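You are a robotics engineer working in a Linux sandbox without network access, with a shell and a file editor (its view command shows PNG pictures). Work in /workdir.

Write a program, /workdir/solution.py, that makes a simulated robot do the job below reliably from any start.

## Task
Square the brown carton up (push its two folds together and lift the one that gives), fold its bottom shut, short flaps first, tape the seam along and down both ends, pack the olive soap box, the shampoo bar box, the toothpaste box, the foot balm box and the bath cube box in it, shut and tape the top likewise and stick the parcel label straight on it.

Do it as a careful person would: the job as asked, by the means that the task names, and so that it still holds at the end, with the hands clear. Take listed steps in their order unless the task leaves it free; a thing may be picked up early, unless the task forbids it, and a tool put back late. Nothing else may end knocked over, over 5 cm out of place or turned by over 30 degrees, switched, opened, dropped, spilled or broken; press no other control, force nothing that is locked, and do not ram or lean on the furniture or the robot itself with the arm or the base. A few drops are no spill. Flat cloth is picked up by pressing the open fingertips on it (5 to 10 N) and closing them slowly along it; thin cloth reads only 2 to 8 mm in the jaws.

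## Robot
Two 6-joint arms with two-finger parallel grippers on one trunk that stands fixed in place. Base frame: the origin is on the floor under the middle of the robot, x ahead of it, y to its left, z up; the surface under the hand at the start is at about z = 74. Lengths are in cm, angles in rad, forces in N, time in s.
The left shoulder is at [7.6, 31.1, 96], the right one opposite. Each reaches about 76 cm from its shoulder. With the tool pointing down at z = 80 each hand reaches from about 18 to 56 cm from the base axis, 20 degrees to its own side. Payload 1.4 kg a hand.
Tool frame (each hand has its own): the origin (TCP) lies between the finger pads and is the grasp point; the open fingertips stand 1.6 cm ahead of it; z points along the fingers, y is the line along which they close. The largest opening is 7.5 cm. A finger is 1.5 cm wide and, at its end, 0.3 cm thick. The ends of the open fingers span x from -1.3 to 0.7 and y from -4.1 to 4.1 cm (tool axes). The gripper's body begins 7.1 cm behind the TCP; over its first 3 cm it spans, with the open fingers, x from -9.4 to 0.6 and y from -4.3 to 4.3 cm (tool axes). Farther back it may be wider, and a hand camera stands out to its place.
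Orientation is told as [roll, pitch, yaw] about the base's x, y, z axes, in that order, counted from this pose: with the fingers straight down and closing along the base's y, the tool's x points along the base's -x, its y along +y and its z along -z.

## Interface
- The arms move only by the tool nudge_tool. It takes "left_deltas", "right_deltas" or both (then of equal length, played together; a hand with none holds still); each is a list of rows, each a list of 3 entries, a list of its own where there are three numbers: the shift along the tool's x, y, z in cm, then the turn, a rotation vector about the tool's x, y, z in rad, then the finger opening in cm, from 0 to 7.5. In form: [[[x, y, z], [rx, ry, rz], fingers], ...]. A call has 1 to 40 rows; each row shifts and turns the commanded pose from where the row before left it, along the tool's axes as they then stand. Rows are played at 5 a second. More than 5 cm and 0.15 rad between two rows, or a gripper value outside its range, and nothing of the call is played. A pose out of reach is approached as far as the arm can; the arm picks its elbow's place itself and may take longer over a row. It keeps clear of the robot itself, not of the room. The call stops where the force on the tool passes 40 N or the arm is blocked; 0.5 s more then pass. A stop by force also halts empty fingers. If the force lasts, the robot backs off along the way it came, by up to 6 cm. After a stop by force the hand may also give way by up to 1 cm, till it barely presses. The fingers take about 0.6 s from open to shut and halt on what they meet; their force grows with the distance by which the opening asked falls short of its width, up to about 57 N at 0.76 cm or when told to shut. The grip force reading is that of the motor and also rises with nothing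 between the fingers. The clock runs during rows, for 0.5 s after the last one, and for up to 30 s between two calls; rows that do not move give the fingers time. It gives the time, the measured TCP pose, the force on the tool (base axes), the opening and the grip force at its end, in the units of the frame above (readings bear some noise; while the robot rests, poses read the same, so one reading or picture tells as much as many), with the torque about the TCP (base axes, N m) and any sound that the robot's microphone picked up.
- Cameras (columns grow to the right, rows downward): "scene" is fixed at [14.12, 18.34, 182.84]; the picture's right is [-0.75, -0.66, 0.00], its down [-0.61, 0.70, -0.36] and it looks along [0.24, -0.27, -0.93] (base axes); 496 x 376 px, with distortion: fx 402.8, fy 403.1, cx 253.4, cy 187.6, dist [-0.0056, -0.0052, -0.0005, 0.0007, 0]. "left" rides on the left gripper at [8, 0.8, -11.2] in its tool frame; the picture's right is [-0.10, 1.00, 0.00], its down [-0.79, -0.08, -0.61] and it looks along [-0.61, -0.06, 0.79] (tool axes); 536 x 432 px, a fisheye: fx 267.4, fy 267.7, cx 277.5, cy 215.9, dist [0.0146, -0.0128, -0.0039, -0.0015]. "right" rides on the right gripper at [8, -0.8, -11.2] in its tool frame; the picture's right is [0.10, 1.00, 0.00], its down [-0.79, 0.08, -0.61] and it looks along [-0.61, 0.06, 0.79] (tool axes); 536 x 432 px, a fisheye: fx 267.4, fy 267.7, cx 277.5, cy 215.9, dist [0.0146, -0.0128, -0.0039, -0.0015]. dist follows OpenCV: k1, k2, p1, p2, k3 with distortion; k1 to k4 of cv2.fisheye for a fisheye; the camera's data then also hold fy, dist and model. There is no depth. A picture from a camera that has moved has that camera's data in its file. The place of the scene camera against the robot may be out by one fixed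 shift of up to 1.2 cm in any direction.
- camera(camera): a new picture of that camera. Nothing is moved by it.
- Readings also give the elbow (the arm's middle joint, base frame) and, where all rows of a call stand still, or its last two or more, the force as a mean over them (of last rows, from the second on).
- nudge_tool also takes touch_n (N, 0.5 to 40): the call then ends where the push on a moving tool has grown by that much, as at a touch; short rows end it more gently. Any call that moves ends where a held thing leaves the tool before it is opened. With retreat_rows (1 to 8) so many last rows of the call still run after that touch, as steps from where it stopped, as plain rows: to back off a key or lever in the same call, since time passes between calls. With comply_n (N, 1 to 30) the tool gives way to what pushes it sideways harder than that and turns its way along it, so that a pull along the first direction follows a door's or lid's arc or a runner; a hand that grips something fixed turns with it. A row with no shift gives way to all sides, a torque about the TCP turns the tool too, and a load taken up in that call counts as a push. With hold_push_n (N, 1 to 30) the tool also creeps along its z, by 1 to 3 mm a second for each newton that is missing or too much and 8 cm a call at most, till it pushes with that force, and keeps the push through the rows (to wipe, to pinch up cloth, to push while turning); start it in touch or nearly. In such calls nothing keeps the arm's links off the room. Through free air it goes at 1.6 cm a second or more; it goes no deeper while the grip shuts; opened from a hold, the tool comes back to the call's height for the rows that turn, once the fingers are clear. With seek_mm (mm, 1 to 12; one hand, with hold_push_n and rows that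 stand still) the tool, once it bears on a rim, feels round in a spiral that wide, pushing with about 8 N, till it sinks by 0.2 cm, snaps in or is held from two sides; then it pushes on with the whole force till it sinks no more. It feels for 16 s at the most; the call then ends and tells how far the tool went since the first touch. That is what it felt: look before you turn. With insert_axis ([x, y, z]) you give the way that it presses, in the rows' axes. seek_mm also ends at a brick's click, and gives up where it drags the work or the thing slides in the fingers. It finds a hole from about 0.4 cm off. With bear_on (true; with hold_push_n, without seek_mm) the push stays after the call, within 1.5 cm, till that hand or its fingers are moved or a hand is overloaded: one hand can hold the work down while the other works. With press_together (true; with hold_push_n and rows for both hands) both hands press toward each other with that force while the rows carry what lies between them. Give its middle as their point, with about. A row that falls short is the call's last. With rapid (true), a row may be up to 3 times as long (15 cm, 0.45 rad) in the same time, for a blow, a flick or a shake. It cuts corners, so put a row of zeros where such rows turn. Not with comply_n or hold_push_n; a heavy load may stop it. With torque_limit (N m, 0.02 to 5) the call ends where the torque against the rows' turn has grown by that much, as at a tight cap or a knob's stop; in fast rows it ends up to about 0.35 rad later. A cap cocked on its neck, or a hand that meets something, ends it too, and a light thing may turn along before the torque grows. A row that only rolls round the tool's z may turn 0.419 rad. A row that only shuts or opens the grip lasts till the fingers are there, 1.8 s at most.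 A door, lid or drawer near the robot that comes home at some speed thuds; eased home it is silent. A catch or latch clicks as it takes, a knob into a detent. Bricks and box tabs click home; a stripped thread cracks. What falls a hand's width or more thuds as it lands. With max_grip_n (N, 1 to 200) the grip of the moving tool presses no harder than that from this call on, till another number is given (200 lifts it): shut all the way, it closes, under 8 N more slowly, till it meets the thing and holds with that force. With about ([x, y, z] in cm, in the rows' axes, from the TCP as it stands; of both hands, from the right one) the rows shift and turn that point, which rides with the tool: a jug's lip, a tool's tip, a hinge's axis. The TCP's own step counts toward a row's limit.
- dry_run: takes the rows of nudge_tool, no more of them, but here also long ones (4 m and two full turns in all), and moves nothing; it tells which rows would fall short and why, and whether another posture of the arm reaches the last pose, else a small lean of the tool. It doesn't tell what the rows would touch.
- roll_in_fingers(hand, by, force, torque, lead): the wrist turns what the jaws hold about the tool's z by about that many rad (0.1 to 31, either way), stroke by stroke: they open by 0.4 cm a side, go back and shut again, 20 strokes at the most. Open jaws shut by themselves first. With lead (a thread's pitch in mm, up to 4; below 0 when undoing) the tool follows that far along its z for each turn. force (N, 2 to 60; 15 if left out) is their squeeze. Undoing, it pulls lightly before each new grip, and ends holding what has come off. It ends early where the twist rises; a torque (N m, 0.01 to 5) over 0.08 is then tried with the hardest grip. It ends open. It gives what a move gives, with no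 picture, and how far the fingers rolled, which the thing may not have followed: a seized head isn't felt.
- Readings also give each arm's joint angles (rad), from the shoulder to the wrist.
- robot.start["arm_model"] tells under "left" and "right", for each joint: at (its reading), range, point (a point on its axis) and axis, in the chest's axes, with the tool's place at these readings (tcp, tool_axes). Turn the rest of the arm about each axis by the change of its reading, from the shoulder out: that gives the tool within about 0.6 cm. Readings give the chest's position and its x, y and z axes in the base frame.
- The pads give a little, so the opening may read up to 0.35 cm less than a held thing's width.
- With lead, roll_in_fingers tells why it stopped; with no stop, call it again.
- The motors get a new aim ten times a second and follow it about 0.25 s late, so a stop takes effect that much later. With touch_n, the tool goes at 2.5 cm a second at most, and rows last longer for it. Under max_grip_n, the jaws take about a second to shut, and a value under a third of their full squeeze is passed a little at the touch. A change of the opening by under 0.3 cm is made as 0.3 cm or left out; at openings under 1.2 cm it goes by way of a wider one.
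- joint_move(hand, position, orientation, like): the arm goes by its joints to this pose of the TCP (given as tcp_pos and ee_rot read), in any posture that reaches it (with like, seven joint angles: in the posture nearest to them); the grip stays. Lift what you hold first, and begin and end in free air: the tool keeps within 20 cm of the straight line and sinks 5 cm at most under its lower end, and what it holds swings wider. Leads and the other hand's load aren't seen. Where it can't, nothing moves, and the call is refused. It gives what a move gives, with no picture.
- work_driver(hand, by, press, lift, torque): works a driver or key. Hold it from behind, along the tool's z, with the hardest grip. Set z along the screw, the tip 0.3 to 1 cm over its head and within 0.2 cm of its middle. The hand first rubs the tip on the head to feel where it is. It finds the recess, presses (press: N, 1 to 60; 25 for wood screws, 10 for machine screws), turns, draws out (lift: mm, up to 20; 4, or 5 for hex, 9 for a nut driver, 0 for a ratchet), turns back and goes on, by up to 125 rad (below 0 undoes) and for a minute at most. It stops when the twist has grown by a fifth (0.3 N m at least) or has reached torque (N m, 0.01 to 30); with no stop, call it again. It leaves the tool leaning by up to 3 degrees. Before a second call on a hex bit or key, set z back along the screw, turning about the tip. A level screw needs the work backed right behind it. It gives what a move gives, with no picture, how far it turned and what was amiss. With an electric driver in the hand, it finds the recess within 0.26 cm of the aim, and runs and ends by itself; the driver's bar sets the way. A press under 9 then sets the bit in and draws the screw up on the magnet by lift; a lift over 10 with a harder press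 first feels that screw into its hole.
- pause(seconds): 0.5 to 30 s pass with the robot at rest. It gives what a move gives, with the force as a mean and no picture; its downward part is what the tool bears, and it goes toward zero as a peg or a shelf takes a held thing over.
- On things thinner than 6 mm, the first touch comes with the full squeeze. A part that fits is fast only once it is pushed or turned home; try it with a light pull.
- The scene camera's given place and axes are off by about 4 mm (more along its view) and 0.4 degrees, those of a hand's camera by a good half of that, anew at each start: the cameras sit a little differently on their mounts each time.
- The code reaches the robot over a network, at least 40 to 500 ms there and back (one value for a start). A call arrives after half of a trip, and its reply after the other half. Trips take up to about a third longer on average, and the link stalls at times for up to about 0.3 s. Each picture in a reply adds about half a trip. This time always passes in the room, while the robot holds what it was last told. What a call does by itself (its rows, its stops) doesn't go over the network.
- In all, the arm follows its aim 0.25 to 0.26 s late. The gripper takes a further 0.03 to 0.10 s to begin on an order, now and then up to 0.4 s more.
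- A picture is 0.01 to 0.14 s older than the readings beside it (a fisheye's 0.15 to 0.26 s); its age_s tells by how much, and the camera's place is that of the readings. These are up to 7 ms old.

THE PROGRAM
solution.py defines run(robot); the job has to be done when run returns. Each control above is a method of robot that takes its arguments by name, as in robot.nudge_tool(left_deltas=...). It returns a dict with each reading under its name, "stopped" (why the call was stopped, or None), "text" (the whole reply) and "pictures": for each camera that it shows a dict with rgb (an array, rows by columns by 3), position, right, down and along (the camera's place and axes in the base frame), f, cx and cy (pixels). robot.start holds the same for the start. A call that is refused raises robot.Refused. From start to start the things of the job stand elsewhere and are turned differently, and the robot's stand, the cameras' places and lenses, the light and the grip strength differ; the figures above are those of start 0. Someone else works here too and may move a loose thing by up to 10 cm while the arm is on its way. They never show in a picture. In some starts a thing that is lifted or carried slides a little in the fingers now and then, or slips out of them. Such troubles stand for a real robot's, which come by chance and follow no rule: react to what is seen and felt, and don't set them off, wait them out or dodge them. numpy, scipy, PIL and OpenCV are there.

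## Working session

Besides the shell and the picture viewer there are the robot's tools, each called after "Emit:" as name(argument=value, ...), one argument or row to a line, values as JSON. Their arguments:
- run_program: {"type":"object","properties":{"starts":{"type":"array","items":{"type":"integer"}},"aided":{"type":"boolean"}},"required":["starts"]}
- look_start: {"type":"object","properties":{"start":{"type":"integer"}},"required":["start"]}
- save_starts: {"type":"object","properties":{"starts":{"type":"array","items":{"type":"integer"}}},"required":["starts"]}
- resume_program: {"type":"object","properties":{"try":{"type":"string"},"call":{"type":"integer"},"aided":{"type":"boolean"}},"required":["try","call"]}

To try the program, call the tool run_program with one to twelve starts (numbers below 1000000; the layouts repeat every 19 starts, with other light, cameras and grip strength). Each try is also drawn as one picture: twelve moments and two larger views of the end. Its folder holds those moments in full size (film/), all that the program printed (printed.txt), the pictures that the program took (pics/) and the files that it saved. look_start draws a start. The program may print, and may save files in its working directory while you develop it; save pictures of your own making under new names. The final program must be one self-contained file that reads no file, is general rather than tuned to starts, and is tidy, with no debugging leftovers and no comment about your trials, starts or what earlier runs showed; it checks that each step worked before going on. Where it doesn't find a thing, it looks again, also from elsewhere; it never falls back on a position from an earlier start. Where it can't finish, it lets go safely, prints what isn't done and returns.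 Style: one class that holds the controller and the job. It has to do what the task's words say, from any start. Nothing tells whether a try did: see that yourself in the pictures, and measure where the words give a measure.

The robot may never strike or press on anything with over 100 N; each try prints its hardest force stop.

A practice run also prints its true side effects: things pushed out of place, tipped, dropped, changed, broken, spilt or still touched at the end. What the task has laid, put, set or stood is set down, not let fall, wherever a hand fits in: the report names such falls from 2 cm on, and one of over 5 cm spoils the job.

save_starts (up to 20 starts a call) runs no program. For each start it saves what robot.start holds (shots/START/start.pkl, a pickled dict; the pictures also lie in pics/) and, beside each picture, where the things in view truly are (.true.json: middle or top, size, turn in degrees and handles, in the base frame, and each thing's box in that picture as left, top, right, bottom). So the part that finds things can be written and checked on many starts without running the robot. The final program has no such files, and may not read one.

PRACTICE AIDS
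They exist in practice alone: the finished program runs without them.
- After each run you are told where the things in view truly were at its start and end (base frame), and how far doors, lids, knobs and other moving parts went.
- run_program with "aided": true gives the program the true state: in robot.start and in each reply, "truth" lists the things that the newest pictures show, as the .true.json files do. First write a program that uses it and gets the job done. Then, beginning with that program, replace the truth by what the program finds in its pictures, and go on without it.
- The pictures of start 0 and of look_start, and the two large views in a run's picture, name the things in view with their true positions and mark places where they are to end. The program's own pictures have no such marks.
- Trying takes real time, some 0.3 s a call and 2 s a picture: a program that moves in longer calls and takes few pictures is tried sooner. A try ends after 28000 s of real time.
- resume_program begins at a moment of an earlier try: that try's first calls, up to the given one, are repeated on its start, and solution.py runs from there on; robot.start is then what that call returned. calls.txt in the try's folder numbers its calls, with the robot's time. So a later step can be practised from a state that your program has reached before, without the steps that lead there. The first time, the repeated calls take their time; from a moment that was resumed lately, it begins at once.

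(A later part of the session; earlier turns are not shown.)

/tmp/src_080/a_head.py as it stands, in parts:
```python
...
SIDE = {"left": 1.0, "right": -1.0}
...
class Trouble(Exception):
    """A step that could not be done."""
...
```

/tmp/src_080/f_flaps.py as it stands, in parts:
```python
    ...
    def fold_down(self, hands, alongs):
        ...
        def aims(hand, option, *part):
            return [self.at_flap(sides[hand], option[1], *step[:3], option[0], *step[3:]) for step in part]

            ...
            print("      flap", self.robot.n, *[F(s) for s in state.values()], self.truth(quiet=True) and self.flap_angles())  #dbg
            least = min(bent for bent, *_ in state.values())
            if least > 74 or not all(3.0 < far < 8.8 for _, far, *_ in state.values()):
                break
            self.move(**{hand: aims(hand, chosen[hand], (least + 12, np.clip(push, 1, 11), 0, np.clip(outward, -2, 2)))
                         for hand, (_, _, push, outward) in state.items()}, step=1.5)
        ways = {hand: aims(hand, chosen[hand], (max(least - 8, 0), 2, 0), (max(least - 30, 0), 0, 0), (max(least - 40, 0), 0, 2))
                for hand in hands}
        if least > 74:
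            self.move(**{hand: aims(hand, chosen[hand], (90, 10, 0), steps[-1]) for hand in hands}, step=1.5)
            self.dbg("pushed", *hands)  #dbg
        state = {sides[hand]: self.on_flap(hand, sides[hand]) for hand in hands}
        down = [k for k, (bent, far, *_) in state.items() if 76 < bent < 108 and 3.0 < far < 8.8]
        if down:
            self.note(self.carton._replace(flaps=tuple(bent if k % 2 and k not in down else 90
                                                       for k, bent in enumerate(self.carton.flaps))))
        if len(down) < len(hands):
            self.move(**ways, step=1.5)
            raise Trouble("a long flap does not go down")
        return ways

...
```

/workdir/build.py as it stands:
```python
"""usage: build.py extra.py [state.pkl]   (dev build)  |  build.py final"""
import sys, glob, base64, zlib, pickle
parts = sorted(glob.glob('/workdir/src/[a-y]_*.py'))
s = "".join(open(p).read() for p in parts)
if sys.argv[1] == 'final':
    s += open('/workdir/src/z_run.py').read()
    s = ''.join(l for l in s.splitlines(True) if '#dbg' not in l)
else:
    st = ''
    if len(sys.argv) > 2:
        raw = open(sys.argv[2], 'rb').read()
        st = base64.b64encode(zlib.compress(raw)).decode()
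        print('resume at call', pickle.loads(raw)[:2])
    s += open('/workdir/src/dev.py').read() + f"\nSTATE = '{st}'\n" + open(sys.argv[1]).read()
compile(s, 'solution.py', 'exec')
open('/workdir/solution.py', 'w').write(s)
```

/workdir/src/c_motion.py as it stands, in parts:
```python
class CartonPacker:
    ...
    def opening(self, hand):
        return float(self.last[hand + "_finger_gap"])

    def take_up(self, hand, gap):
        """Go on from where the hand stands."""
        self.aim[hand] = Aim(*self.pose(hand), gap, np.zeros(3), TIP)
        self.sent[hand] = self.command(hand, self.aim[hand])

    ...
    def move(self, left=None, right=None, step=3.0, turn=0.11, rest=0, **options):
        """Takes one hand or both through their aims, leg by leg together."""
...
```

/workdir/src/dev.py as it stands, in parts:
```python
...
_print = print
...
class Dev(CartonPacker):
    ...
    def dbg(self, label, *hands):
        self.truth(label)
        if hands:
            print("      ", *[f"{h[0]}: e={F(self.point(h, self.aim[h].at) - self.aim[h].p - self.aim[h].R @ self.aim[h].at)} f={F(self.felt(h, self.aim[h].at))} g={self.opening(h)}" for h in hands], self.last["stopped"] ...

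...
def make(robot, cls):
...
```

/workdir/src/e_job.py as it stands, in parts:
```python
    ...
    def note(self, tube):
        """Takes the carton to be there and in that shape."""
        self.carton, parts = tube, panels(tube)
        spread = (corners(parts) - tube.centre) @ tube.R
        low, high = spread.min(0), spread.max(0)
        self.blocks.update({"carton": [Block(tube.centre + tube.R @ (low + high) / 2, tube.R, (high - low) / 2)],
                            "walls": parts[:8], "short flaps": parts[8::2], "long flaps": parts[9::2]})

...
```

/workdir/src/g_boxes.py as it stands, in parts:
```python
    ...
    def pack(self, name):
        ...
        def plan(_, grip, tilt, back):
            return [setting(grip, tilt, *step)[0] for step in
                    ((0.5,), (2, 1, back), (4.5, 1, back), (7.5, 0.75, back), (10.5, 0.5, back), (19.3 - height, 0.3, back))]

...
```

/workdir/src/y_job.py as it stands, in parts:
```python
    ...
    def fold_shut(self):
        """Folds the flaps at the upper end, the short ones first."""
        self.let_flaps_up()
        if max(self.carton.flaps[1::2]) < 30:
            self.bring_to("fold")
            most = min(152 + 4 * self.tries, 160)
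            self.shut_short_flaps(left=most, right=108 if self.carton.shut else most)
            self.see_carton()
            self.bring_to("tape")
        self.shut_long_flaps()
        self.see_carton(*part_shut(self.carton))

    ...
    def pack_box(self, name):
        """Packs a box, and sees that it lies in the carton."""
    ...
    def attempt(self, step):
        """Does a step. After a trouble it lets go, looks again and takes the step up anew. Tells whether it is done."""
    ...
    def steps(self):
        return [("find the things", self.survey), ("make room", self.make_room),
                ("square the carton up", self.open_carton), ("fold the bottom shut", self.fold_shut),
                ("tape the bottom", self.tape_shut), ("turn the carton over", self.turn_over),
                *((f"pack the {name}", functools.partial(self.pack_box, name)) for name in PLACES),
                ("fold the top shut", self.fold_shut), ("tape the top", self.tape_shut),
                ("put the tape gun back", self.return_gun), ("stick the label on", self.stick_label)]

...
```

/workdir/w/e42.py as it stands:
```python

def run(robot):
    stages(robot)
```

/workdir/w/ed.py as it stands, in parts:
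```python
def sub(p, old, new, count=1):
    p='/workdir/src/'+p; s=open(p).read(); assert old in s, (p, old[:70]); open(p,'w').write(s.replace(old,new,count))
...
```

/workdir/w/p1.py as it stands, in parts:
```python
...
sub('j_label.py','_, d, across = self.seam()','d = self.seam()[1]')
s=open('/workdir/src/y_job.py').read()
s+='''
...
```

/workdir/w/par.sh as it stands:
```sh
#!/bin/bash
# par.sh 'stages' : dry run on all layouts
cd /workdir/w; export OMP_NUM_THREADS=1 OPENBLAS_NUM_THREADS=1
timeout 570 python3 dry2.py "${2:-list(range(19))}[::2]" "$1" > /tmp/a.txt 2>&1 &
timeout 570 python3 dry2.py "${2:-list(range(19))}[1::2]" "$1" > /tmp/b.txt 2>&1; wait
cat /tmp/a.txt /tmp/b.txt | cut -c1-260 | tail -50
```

```bash
cd /workdir; cat > w/e44.py <<'EOF'

def run(robot):
    c, stage = make(robot, Dev)
    c.last = robot.start; c.robot.n = 302; c.stage = "x"
    for h in SIDE: c.take_up(h, c.opening(h))
    def step():
        if not c.tries: raise Trouble("test")
        c.pack_box("olive soap box")
    _print(c.attempt(step))
EOF
python3 build.py w/e44.py runs/080_start232/state_p2.pkl; sed -n 395,470p runs/080_start240/log.txt | grep -v "find\[" | cut -c1-210
```

```text
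resume at call (291, 'p2')
== p5 call 414 t=913
   cpu 87
   pair take the carton by its flaps -1.09 {'left': (1, -40, 0, 3.5), 'right': (1, 0, 0, 7)} ['(0.33 6.37)', '(0.24 5.29)']
      still (1.00 0.26)
  T418 gripped wall=88 fbf=90 ftf=-1 ltf=-1 ([44.0, 6.3, 79.2], -42.0, 90) 
       l: e=(-0.1 0.1 -0.1) f=(0.3 0.3 -0.1) g=0.27 r: e=(-0.0 -0.1 0.0) f=(0.2 -0.1 -0.1) g=0.27 
   ** MOVED[419] olive soap box [40.1, 3.6, 76.1] 133.0 -> [43.2, -2.3, 76.1] 86.0 hand 15
   ** MOVED[419] shampoo bar box [46.7, -1.6, 76.2] 49.0 -> [43.8, -10.7, 76.2] 2.0 hand 18
   ** MOVED[419] toothpaste box [43.6, 0.6, 79.2] 139.0 -> [43.3, -6.8, 79.2] 91.0 hand 14
   ** MOVED[419] foot balm box [41.5, -6.5, 76.5] 46.0 -> [36.6, -10.1, 76.5] -1.0 hand 15
   ** MOVED[419] bath cube box [36.4, -1.2, 76.2] 136.0 -> [37.1, -2.7, 76.2] 88.0 hand 17
  T419 led wall=88 fbf=90 ltf=-1 ([47.8, -3.3, 79.2], -89.0, 90) 
       l: e=(0.1 0.4 0.0) f=(-0.2 -0.2 -0.4) g=0.27 r: e=(0.3 -0.1 0.1) f=(-0.3 -0.1 -0.2) g=0.27 
      top 1 (0.01 0.00)
      top 1 (0.07 0.00)
   SEE[423] (41.2 -4.1 79.3) yaw -89 sh 90 fl (0 -0 -2 -1) agree 0.89 sup 0.80 (1.09 0.68) | err (1.6 -0.7) yaw 0.3 sh 0.1  [47.8, -3.3, 79.2] | exp (-0.2 0.1) -1 -0
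   pair fold the short flaps -0.01 {'left': (180, 40, 0), 'right': (180, 40, 0)} ['(0.64 1.97)', '(0.51 2.07)']
      still (1.00 0.00)
  T426 pushed wall=88 lbf=90 ltf=162 rbf=90 rtf=112 ([47.8, -3.3, 79.2], -89.0, 90) 
       l: e=(-0.6 1.1 -0.1) f=(0.4 2.7 -2.9) g=0.0 r: e=(0.2 -0.6 -0.1) f=(-0.2 0.0 -4.7) g=0.0 
   SEE[430] (41.2 -4.1 79.3) yaw -89 sh 90 fl (68 -0 95 -2) agree 0.94 sup 0.90 (1.17) | err (1.6 -0.6) yaw 0.2 sh 0.1  [47.8, -3.3, 79.2] | exp (0.0 -0.1) 0 -0
   pair take the carton by its flaps -1.87 {'left': (1, -40, 0, 7), 'right': (1, 10, 5, 0)} ['(0.46 6.46)', '(0.11 5.15)']
      still (1.00 0.00)
  T434 gripped wall=88 bbf=90 btf=-4 fbf=90 ltf=99 rtf=67 ([47.9, -3.3, 79.2], -89.0, 90) 
       l: e=(0.1 0.1 0.2) f=(0.1 -0.6 -0.6) g=0.27 r: e=(-0.1 0.1 0.1) f=(0.7 -0.2 -0.6) g=0.27 
   ** MOVED[435] olive soap box [43.3, -2.3, 76.1] 86.0 -> [39.8, -2.7, 76.1] 143.0 hand 16
   ** MOVED[435] shampoo bar box [43.9, -10.6, 76.2] 2.0 -> [47.2, -6.7, 76.2] 59.0 hand 20
   ** MOVED[435] toothpaste box [43.4, -6.8, 79.2] 91.0 -> [43.7, -5.1, 79.2] 148.0 hand 16
   ** MOVED[435] foot balm box [36.7, -10.1, 76.5] -1.0 -> [42.8, -12.5, 76.5] 56.0 hand 16
   ** MOVED[435] bath cube box [37.2, -2.8, 76.2] 88.0 -> [36.9, -8.1, 76.2] 146.0 hand 15
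  T435 led wall=88 bbf=90 btf=-5 fbf=90 ltf=99 rtf=67 ([43.2, 0.6, 79.2], -32.0, 90) 
       l: e=(0.1 0.2 0.3) f=(1.1 -0.6 -1.7) g=0.24 r: e=(-0.0 0.1 -0.1) f=(-0.1 0.1 0.3) g=0.27 
   SEE[439] (40.7 -6.8 79.3) yaw -32 sh 90 fl (68 1 96 -1) agree 0.90 sup 0.89 (1.12 0.68) | err (1.8 -0.4) yaw 0.1 sh 0.1  [43.2, 0.6, 79.2] | exp (-0.2 -0.2) 1 -0
   choose hold the short flap down [(-0.59, 'right', (15, -20, 0))]
      still (1.00 0.26)
  T442 pinned wall=88 bbf=90 btf=-1 fbf=90 rbf=90 rtf=112 ([43.2, 0.6, 79.2], -32.0, 90) 
       r: e=(-1.2 -0.1 -1.0) f=(-0.1 -0.4 -19.1) g=0.03 
   choose fold a long flap [(-2.15, 'left', (-5, (340, 50, 60)))]
      slip ['(1.14)']
      flap 444 (-2.5 6.3 0.1 -0.2) rtf=112 btf=-1 [43.2, 0.6, 79.2]
      flap 445 (4.2 6.1 2.0 -0.3) rtf=112 ftf=3 btf=-1 [43.2, 0.6, 79.2]
      flap 446 (8.9 5.9 3.7 0.2) rtf=112 ftf=8 btf=-1 [43.2, 0.6, 79.2]
      flap 447 (14.0 6.1 5.4 -0.1) rtf=112 ftf=12 btf=-1 [43.2, 0.6, 79.2]
      flap 448 (18.5 5.9 7.2 -0.1) rtf=112 ftf=16 btf=-1 [43.2, 0.6, 79.2]
      flap 449 (27.9 6.1 7.6 0.1) rtf=112 ftf=25 btf=-1 [43.2, 0.6, 79.2]
      flap 450 (39.0 6.2 7.3 0.6) rtf=112 ftf=36 btf=-1 [43.2, 0.6, 79.2]
   !! arms apart (cmd, aim) (1.3 2.3)
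      flap 451 (49.1 6.2 7.2 0.9) rtf=112 ftf=46 btf=-1 [43.2, 0.6, 79.2]
   !! arms apart (cmd, aim) (1.4 2.5)
      flap 452 (63.1 6.3 6.0 0.7) rtf=112 ftf=61 btf=-1 ltf=99 [43.2, 0.6, 79.2]
      flap 453 (74.6 6.0 5.5 -0.1) rtf=112 ftf=74 btf=-1 ltf=99 [43.2, 0.6, 79.2]
   ## STOP[454] stopped in row 7 (left hand): the arm was blocked; the commanded pose is now the measured one in fold_down<shut_long_flaps<fold_shut
  T454 pushed wall=88 bbf=90 btf=-1 ftf=76 ltf=99 rbf=90 rtf=110 ([43.2, 0.5, 79.2], -32.0, 90) 
       l: e=(0.0 -0.0 0.0) f=(0.0 -0.0 -0.0) g=0.0 stopped in row 7 (left hand): the arm was blocked; the commanded pose is now the measured one
   !! arms apart (cmd, aim) (1.0 2.1)
!! TROUBLE fold2 455 a long flap does not go down | None | fold_down < shut_long_flaps < fold_shut < attempt
Trouble: a long flap does not go down.
      top 1 (0.58 0.05)
   SEE[461] (40.7 -6.9 79.3) yaw -32 sh 90 fl (85 47 96 -1) agree 0.93 sup 0.90 (1.12 1.08 1.10 1.14 1.11 1.11 1.10) | err (1.9 -0.5) yaw 0.0 sh 0.1  [43.2, 0.5, 79.2] | exp (-0.0 0.1) 0 -0
   pair take the carton by its flaps -1.79 {'left': (1, -40, 0, 7), 'right': (1, 10, 5, 0)} ['(0.44 6.37)', '(0.13 5.08)']
      still (1.00 0.35)
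  T465 gripped wall=88 bbf=90 btf=-4 fbf=90 ftf=45 ltf=99 rtf=85 ([43.4, 0.7, 79.2], -32.0, 90) 
       l: e=(0.3 0.2 0.3) f=(0.1 -0.3 -1.2) g=0.0 r: e=(-0.2 -0.2 -0.2) f=(0.3 0.0 0.7) g=0.27 
!! TROUBLE fold2 465 the carton's flaps are not in the fingers | None | lead_by_flaps < swing_round < bring_to < fold_shut
Trouble: the carton's flaps are not in the fingers.
      top 1 (0.57 0.05)
   SEE[471] (40.9 -6.7 79.3) yaw -32 sh 90 fl (85 47 96 -1) agree 0.93 sup 0.91 (1.12 1.08 1.10 1.14 1.11 1.12 1.11) | err (1.8 -0.5) yaw -0.2 sh 0.2  [43.4, 0.7, 79.2] | exp (-0.1 -0.2) 0 -0
   pair take the carton by its flaps -1.75 {'left': (1, -40, 0, 7), 'right': (1, 10, 5, 0)} ['(0.44 6.37)', '(0.14 5.08)']
      still (1.00 0.26)
  T475 gripped wall=88 bbf=90 btf=-4 fbf=90 ftf=45 ltf=99 rtf=85 ([43.5, 1.0, 79.2], -32.0, 90) 
       l: e=(0.0 -0.2 0.1) f=(0.1 0.0 -0.2) g=0.0 r: e=(-0.2 0.0 -0.1) f=(0.3 0.2 -0.1) g=0.27 
!! TROUBLE fold2 475 the carton's flaps are not in the fingers | None | lead_by_flaps < swing_round < bring_to < fold_shut
Trouble: the carton's flaps are not in the fingers.
      top 1 (0.57 0.04)
```

```bash
cd /workdir; grep -H "## STOP" runs/077_start*/log.txt runs/080_start*/log.txt | sed 's/runs\///; s/\/log.txt//; s/the commanded pose is now the measured one//' | cut -c1-170; cat > /tmp/p.py <<'EOF'
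from ed import *
sub("f_flaps.py", """        if least > 74:
            self.move(**{hand: aims(hand, chosen[hand], (90, 10, 0), steps[-1]) for hand in hands}, step=1.5)
            self.dbg("pushed", *hands)  #dbg
""", """        for push in (16, 8) if least > 74 else ():
            if self.move(**{hand: aims(hand, chosen[hand], (90, 0.6 * push, 0), (90, push, 0)) for hand in hands}, step=1.5):
                break
        self.dbg("pushed", *hands)  #dbg
""")
sub("f_flaps.py", """        if down:
            self.note(self.carton._replace(flaps=tuple(bent if k % 2 and k not in down else 90
                                                       for k, bent in enumerate(self.carton.flaps))))
""", """        flaps = [90 if down and not k % 2 else bent for k, bent in enumerate(self.carton.flaps)]
        for k in state:
            flaps[k] = 90 if k in down else max(flaps[k], 0.75 * (least - 25))
        self.note(self.carton._replace(flaps=tuple(flaps)))
""")
sub("y_job.py", "if max(self.carton.flaps[1::2]) < 30:", "if max(self.carton.flaps[1::2]) < 20:")
EOF
cd w; PYTHONPATH=.:$PYTHONPATH python3 /tmp/p.py
```

```text
077_start217:   ## STOP[247] stopped in row 7 (left hand): the arm was blocked (hand on something outside);  in fold_down<shut_long_flaps<fold_shut
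077_start222:   ## STOP[76] stopped in row 13 (left hand): the arm was blocked (hand on something outside);  in travel<put_aside<fetch
080_start236:   ## STOP[173] stopped in row 7 (left hand): the arm was blocked (hand on something outside);  in fold_down<shut_long_flaps<fold_shut
080_start240:   ## STOP[454] stopped in row 7 (left hand): the arm was blocked;  in fold_down<shut_long_flaps<fold_shut
```

Emit:
resume_program(
  try="080_start232",
  call=302,
  aided=true,
)

```text
start 232: the program ran to its end; ended at 807 s after 25 calls; force stops 0; side effects: olive soap box was let fall 2 cm into its place; picture: runs/085_start232/film.png
truly, at the start (base frame, cm): brown carton middle [34.8, -8.5, 74.2], turned -82.0 degrees; olive soap box middle [30.2, 10.1, 75.5], turned 96.0 degrees; brown carton inside top [30.4, -9.2, 82.3], turned -82.0 degrees; shampoo bar box middle [34.7, 20.8, 75.5], turned -177.0 degrees; toothpaste box middle [57.1, 4.9, 75.5], turned -29.0 degrees; foot balm box middle [36.3, 31.1, 75.8], turned 107.0 degrees; bath cube box middle [63.8, 17.7, 75.6], turned -143.0 degrees; parcel label middle [61.6, -34.8, 81.5], turned -91.0 degrees; brown carton front bottom flap middle [25.8, -9.9, 74.2], turned to 0.0 degrees (shut 90.0, open 0.0); brown carton back bottom flap middle [28.1, -25.7, 75.1], turned to 0.0 degrees (shut 90.0, open 0.0); brown carton left bottom flap middle [25.7, -6.3, 74.8], turned to 0.0 degrees (shut 90.0, open 0.0); brown carton back wall middle [37.2, -24.3, 75.1], turned to 178.0 degrees (shut 90.0, open 0.0); brown carton left wall middle [34.3, -5.1, 74.8], turned to 2.0 degrees (shut 90.0, open 0.0); brown carton left top flap middle [43.0, -3.8, 74.8], turned to 0.0 degrees (shut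 90.0, open 0.0); brown carton front top flap middle [43.9, -7.2, 74.2], turned to 0.0 degrees (shut 90.0, open 0.0); brown carton back top flap middle [46.2, -23.0, 75.1], turned to 0.0 degrees (shut 90.0, open 0.0)
truly, at the end (base frame, cm): brown carton middle [44.4, 7.0, 79.2], turned -41.0 degrees; olive soap box middle [41.1, 4.0, 76.1], turned 140.0 degrees; brown carton inside top [39.0, 0.8, 74.8], turned -41.0 degrees; shampoo bar box middle [46.7, -0.9, 76.2], turned -133.0 degrees; toothpaste box middle [48.8, 22.2, 75.5], turned -11.0 degrees; foot balm box middle [42.3, -6.3, 76.5], turned 136.0 degrees; bath cube box middle [61.0, 40.4, 75.6], turned -170.0 degrees; parcel label middle [61.6, -34.8, 81.5], turned -91.0 degrees
truly, parts that move: brown carton front bottom flap turns from 90 (shut) to 0 (open) degrees: 0 at the start, -3.8 to 90.8 on the way, 90.3 at the end; brown carton back bottom flap turns from 90 (shut) to 0 (open) degrees: 0 at the start, -5.5 to 90.7 on the way, 90.3 at the end; brown carton left bottom flap turns from 90 (shut) to 0 (open) degrees: 0 at the start, -0.5 to 161.6 on the way, 90.1 at the end; brown carton back wall turns from 90 (shut) to 0 (open) degrees: 178 at the start, 45.2 to 178 on the way, 92.4 at the end; brown carton left wall turns from 90 (shut) to 0 (open) degrees: 2 at the start, 2 to 134.8 on the way, 87.6 at the end; brown carton left top flap turns from 90 (shut) to 0 (open) degrees: 0 at the start, -1.5 to 0 on the way, -1.5 at the end; brown carton front top flap turns from 90 (shut) to 0 (open) degrees: 0 at the start, 0 to 6.3 on the way, 1.2 at the end; brown carton back top flap turns from 90 (shut) to 0 (open) degrees: 0 at the start, -7.4 to 0.6 on the way, -1.4 at the end
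trouble x 302 test
True
```

```bash
cd /workdir; cut -c1-190 runs/085_start232/log.txt; sed -n 8,60p runs/080_start242/log.txt | cut -c1-150 | head -40
```

```text
!! TROUBLE x 302 test | None | step < attempt
Trouble: test.
      top 1 (0.26 0.14)
      top 1 (0.26 0.14)
   SEE[303] (39.6 0.3 79.3) yaw -41 sh 90 fl (-0 4 -0 -2) agree 0.94 sup 0.71 (1.12 1.10 1.06 1.03 1.06 0.94 0.92) | err (0.4 -0.3) yaw -0.1 sh 0.0  [44.6, 6.8, 79.2] | exp (0.0 -0.0) -0 -0
   find[303s] gun 0.00/0.98/(-0.0) (48 -55 25) at (47.6 -54.7 25.1)
   find[303s] olive s 0.00/0.09/(-0.0) (49 33 -180) err (-2.7 1.2 10.0)
   find[303s] olive s 0.64/0.98/(-0.0) (52 32 80) err (0.3 -0.0 89.9)
   find[303s] toothpa 0.00/1.00/(0.0) (49 22 169) err (0.1 -0.1 0.2)
   find[303s] bath cu 0.00/0.93/(0.0) (61 40 10) err (0.3 -0.1 0.0)
   find[305h] olive s 0.60/0.96/(-0.0) (52 31 -100) err (0.5 -0.6 -90.0)
   choose lay the olive soap box flat [(-0.0, 'left', (1, 90, 30, 0))]
   ** MOVED[307] olive soap box [51.7, 32.0, 78.1] 170.0 -> [57.6, 31.0, 75.5] 170.0 hand 12
   find[309s] olive s 0.53/0.92/(0.0) (58 31 170) err (0.3 -0.1 -0.0)
      top 1 (0.21 0.12)
   SEE[310] (39.5 0.4 79.3) yaw -41 sh 90 fl (-1 4 1 -2) agree 0.94 sup 0.71 (1.12) | err (0.3 -0.3) yaw 0.1 sh 0.1  [44.6, 6.8, 79.2] | exp (0.1 -0.1) -0 -0
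   choose pack the olive soap box [(-1.99, 'left', ((2, -20, -2.49, 0), 4, 0))]
      clear ['-0.3 s1 (9 0 -12)', '-0.3 s1 (9 0 -12)', '-0.3 s1 (9 0 -12)', '0.8 s1 (9 0 -12)', '2.1 l0 (-1 4 -4)', '5.0 l0 (0 3 1)'] tcp (-1.9 2.7 4.1)
   find[312h] olive s 0.56/0.95/(0.1) (58 30 -10) err (0.3 -0.6 -0.4)
  T314 picked olive soap box wall=88 fbf=90 ftf=1 lbf=95 rbf=90 ([44.6, 6.8, 79.2], -41.0, 90) 
       l: e=(-0.4 0.4 -0.2) f=(-0.5 -0.1 0.5) g=5.39 
      still (1.00 0.59)
  T322 set olive soap box wall=88 bbf=90 fbf=90 ftf=1 lbf=95 rbf=90 ([44.5, 6.9, 79.2], -41.0, 90) 
       l: e=(-0.0 0.1 0.5) f=(0.6 0.5 -1.5) g=5.39 
   ** MOVED[323] olive soap box [41.1, 3.3, 78.5] 140.0 -> [41.2, 3.9, 76.1] 140.0 hand 4
      top 1 (0.17 0.13)
   SEE[326] (39.6 0.5 79.3) yaw -41 sh 90 fl (1 6 -3 -3) agree 0.93 sup 0.81 (1.13) | err (0.6 -0.3) yaw -0.2 sh 0.0  [44.4, 7.0, 79.2] | exp (-0.1 -0.1) 0 0
   changed 62.25
  T327 packed wall=0  ([44.4, 7.0, 79.2], -41.0, 90) 
        olive so (1.2 3.6 2.1) yaw 1 tilt 3 [74.4, 77.8]
        shampoo  (-6.3 3.6 2.2) yaw 88 tilt 0 [74.7, 77.7]
        foot bal (-6.5 -3.3 2.5) yaw -3 tilt 0 [74.7, 78.3]
   find[14h] flat 0.79/0.87/(-0.4) (31 -16 -62) err (-1.6 -0.8 0.1)
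   calibrate left (-1.7 -0.7 -0.4 0.7 -0.2 3.0) (0.43) 450
   calibrate left (-1.6 -0.6 -0.5 1.3 -1.1 2.3) (0.47) 377
   calibrate left (-1.8 -0.9 -0.5 1.2 -0.4 2.9) (0.49) 442
   calibrate left (-2.1 -0.5 -1.0 -0.4 -0.4 3.5) (0.49) 463
   calibrate left (-1.6 -0.8 -0.5 0.9 -0.4 2.7) (0.59) 285
   calibrate left (-1.9 -0.9 -0.5 1.5 -1.4 2.3) (0.59) 290
   calibrate left (-0.3 -1.5 -1.9 -1.6 3.4 1.9) (0.37) 457
   calibrate left (-1.8 -0.9 -0.5 1.9 0.1 2.9) (0.58) 379
   calibrate left (1.4 0.2 -1.2 -1.4 7.5 2.0) (0.64) 357
   calibrate left (-0.5 -0.5 -0.3 -1.1 0.8 1.5) (0.52) 396
   calibrate left (-0.4 -1.2 -1.6 -1.9 -2.6 -0.6) (0.43) 437
!! TROUBLE survey 36 the left hand's camera does not show the things as they are expected | None | calibrate < survey < attempt
Trouble: the left hand's camera does not show the things as they are expected.
   find[42s] leaflet 0.37/0.07/(0.0) (72 10 9) at (72.3 10.3 9.4)
   find[42s] feeder 0.32/0.58/(0.0) (28 17 1) err (-34.3 52.4 4.4)
   find[42s] gun 0.63/0.89/(0.0) (41 -47 -1) at (41.4 -47.3 -1.2)
   find[42s] toothpa 0.72/1.00/(-0.0) (27 26 79) err (-4.5 4.5 79.6)
   find[44h] flat 0.83/0.92/(-0.6) (31 -16 -61) err (-1.8 -0.9 0.9)
   calibrate left (-2.4 -1.2 -0.2 -0.2 -4.0 3.0) (0.74) 280
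   calibrate left (-0.2 -0.4 0.2 -0.5 0.2 -0.3) (0.97) 187
   calibrate left (0.1 0.0 -0.1 0.4 -0.2 0.3) (0.78) 360
   calibrate left (0.1 -0.0 -0.1 1.3 -0.1 -0.5) (0.78) 304
   calibrate left (-0.1 0.1 0.0 0.4 -0.3 1.0) (0.77) 303
   calibrate left (-0.0 -0.0 -0.2 -0.4 -0.0 0.1) (0.97) 178
   calibrate left (-0.8 0.3 1.6 0.7 0.1 0.6) (0.65) 284
   calibrate left (-0.3 -0.4 0.6 1.3 0.3 1.1) (0.78) 287
   calibrate left (0.0 -0.3 -0.0 -0.1 0.0 0.4) (0.68) 359
   calibrate left (0.1 -0.0 -0.0 0.4 0.2 1.1) (0.85) 306
   calibrate left (-0.3 -0.1 0.4 -0.5 -0.2 0.2) (0.81) 296
   offsets (-1.6 -0.3 0.1 -0.4 1.0 1.2 -3.2 -0.6 -0.8 0.3 -0.0 0.4) misses (1.9 2.4 1.4 3.0 2.3 1.6 4.7 3.8 1.6 3.0 2.8)
   calibrate right (-1.4 -0.9 -0.4 1.4 -5.4 3.5) (0.69) 415
   calibrate right (0.2 -0.4 0.7 -0.5 0.1 -0.1) (0.75) 295
   calibrate right (0.5 -0.5 0.1 -1.4 1.3 -0.7) (0.81) 133
   calibrate right (0.1 1.0 0.1 0.6 2.0 -1.6) (0.97) 88
   calibrate right (0.3 0.8 0.1 -0.3 1.4 0.0) (0.70) 377
   calibrate right (0.4 0.6 -0.9 -0.7 -1.9 -0.9) (0.85) 297
   calibrate right (-0.4 -0.2 -0.5 1.4 -2.6 1.6) (0.79) 373
   calibrate right (-0.0 -0.2 -0.0 -1.1 -0.2 -1.1) (0.98) 109
   calibrate right (-0.6 -0.2 -0.6 1.5 -0.8 -0.2) (0.81) 293
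```

```bash
cd /workdir; sed -i 's/((0.5,), (2, 1, back)/((0.1,), (2, 1, back)/' src/g_boxes.py; python3 build.py w/e42.py; cd w; ./par.sh all 2>&1 | cut -c1-200
```

```text
0 ok gun(50 -56 -4)(50 -56 26) l:foot l:toot l:sham flat(44 -11) gun(50 -56 26)(50 -56 26) seelr l:sham l:foot l:oliv l:bath l:toot [r -0.9 robot in move] gun(50 -56 26)(50 -56 26) seelr gun(50 -56 26
2 ok gun(47 -39 10)(47 -51 25) l:foot flat(44 -11) gun(47 -51 25)(47 -51 25) seelr l:sham l:foot l:oliv l:bath l:toot [r -0.9 robot in move] gun(47 -51 25)(47 -51 25) seelr gun(47 -51 25)(47 -39 10) [
4 ok gun(49 -54 16)(49 -54 26) l:oliv l:toot l:bath flat(44 -11) gun(49 -54 26)(49 -54 26) seelr l:sham l:foot l:oliv l:bath l:toot [r -0.9 robot in move] gun(49 -54 26)(49 -54 26) seelr t=916 calls=3
   (no truth for gun )
6 ok gun(46 -47 10)(43 -50 20) l:oliv l:sham l:toot r:foot [r -1.6 foot balm box in move] l:foot flat(44 -11) gun(43 -50 20)(43 -50 20) seelr l:sham l:foot l:oliv l:bath l:toot [r -0.9 robot in move] 
   (no truth for gun )
8 ok gun(37 -47 10)(34 -47 15) l:sham l:oliv l:foot flat(42 -11) gun(34 -47 15)(34 -47 15) seelr l:sham l:foot l:oliv l:bath l:toot l:toot [r -0.9 robot in move] gun(34 -47 15)(34 -47 15) seelr gun(34
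   (no truth for gun )
10 ok gun(52 -47 10)(49 -50 30) l:sham l:foot [r -1.6 olive soap box in move] pushroliv-50 r:oliv [r -1.7 olive soap box in move] l:oliv flat(44 -11) gun(49 -50 30)(49 -50 30) seelr l:sham l:foot l:ol
12 ok gun(36 -44 12)(33 -47 12) l:oliv l:bath l:foot flat(42 -11) gun(33 -47 12)(33 -47 12) seelr l:sham l:foot l:oliv l:bath l:toot [r -0.9 robot in move] gun(33 -47 12)(33 -47 12) seelr gun(33 -47 1
   (no truth for gun )
14 ok gun(35 -47 10)(32 -50 10) l:sham l:bath l:oliv r:foot [r -1.8 foot balm box in move] l:foot flat(41 -13) [l 0.2 robot in move] [l 0.2 robot in move] gun(32 -50 10)(32 -50 10) seelr l:sham l:foot
   (no truth for gun )
16 ok gun(52 -47 10)(52 -50 30) l:oliv pushltoot51 l:toot flat(44 -11) gun(52 -50 30)(52 -50 30) seelr l:sham l:foot l:oliv l:bath l:toot [r -0.9 robot in move] gun(52 -50 30)(52 -50 30) seelr gun(52 
   (no truth for gun )
18 ok [r -1.3 feeder in move] gun(33 -47 10)(33 -56 10) l:toot l:oliv l:bath l:sham l:foot flat(41 -1) gun(33 -56 10)(33 -56 10) seelr l:sham l:foot l:oliv l:bath l:toot [r -0.9 robot in move] gun(33 
1 ok gun(36 -44 22)(36 -50 22) l:sham l:toot l:oliv l:foot flat(42 -11) gun(36 -50 22)(36 -50 22) seelr l:sham l:foot l:oliv l:bath l:toot [r -0.9 robot in move] gun(36 -50 22)(36 -50 22) seelr gun(36
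3 ok l:bath l:toot flat(42 -11) gun(36 -48 22)(36 -48 22) seelr l:sham l:foot l:oliv l:bath l:toot [r -0.9 robot in move] gun(36 -48 22)(36 -48 22) seelr [r 0.4 feeder in move] t=877 calls=332 cpu=43
5 ok gun(48 -47 16)(48 -50 26) l:oliv l:toot l:foot flat(44 -11) gun(48 -50 26)(48 -50 26) seelr l:sham l:foot l:oliv l:bath l:toot [r -0.9 robot in move] gun(48 -50 26)(48 -50 26) seelr gun(48 -50 26
   (no truth for gun )
7 ok gun(37 -47 10)(34 -47 15) l:oliv l:toot l:foot flat(41 -9) gun(34 -47 15)(34 -47 15) seelr l:sham l:foot l:oliv l:bath l:toot [r -0.9 robot in move] gun(34 -47 15)(34 -47 15) seelr gun(34 -47 15)
9 ok gun(47 -49 12)(44 -49 22) l:sham pushloliv-35 l:oliv [l 0.3 leaflet in move] flat(44 -11) gun(44 -49 22)(44 -49 22) seelr l:sham l:foot l:oliv l:bath l:toot [r -0.9 robot in move] gun(44 -49 22)(
11 ok gun(43 -39 17)(40 -48 22) l:toot flat(44 -11) gun(40 -48 22)(40 -48 22) seelr l:sham l:foot l:oliv l:bath l:toot [r -0.9 robot in move] gun(40 -48 22)(40 -48 22) seelr gun(40 -48 22)(43 -39 17) 
   (no truth for gun )
13 ok gun(46 -47 10)(46 -50 25) l:toot l:bath r:foot [r -1.7 foot balm box in move] l:foot flat(44 -11) gun(46 -50 25)(46 -50 25) seelr l:sham l:foot l:oliv l:bath l:toot [r -0.9 robot in move] gun(46
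15 TROUBLE make_room() there is no way to slide the flat carton | choose_pair < slide_flat < slide_flat < place_flat l:sham l:toot l:bath r:foot [r -1.6 foot balm box in move] l:foot r:oliv [r -1.6 ol
17 ok gun(48 -48 0)(48 -51 25) l:sham pushlbath-35 l:bath l:foot flat(44 -11) gun(48 -51 25)(48 -51 25) seelr l:sham l:foot l:oliv l:bath l:toot [r -0.9 robot in move] gun(48 -51 25)(48 -51 25) seelr 
```

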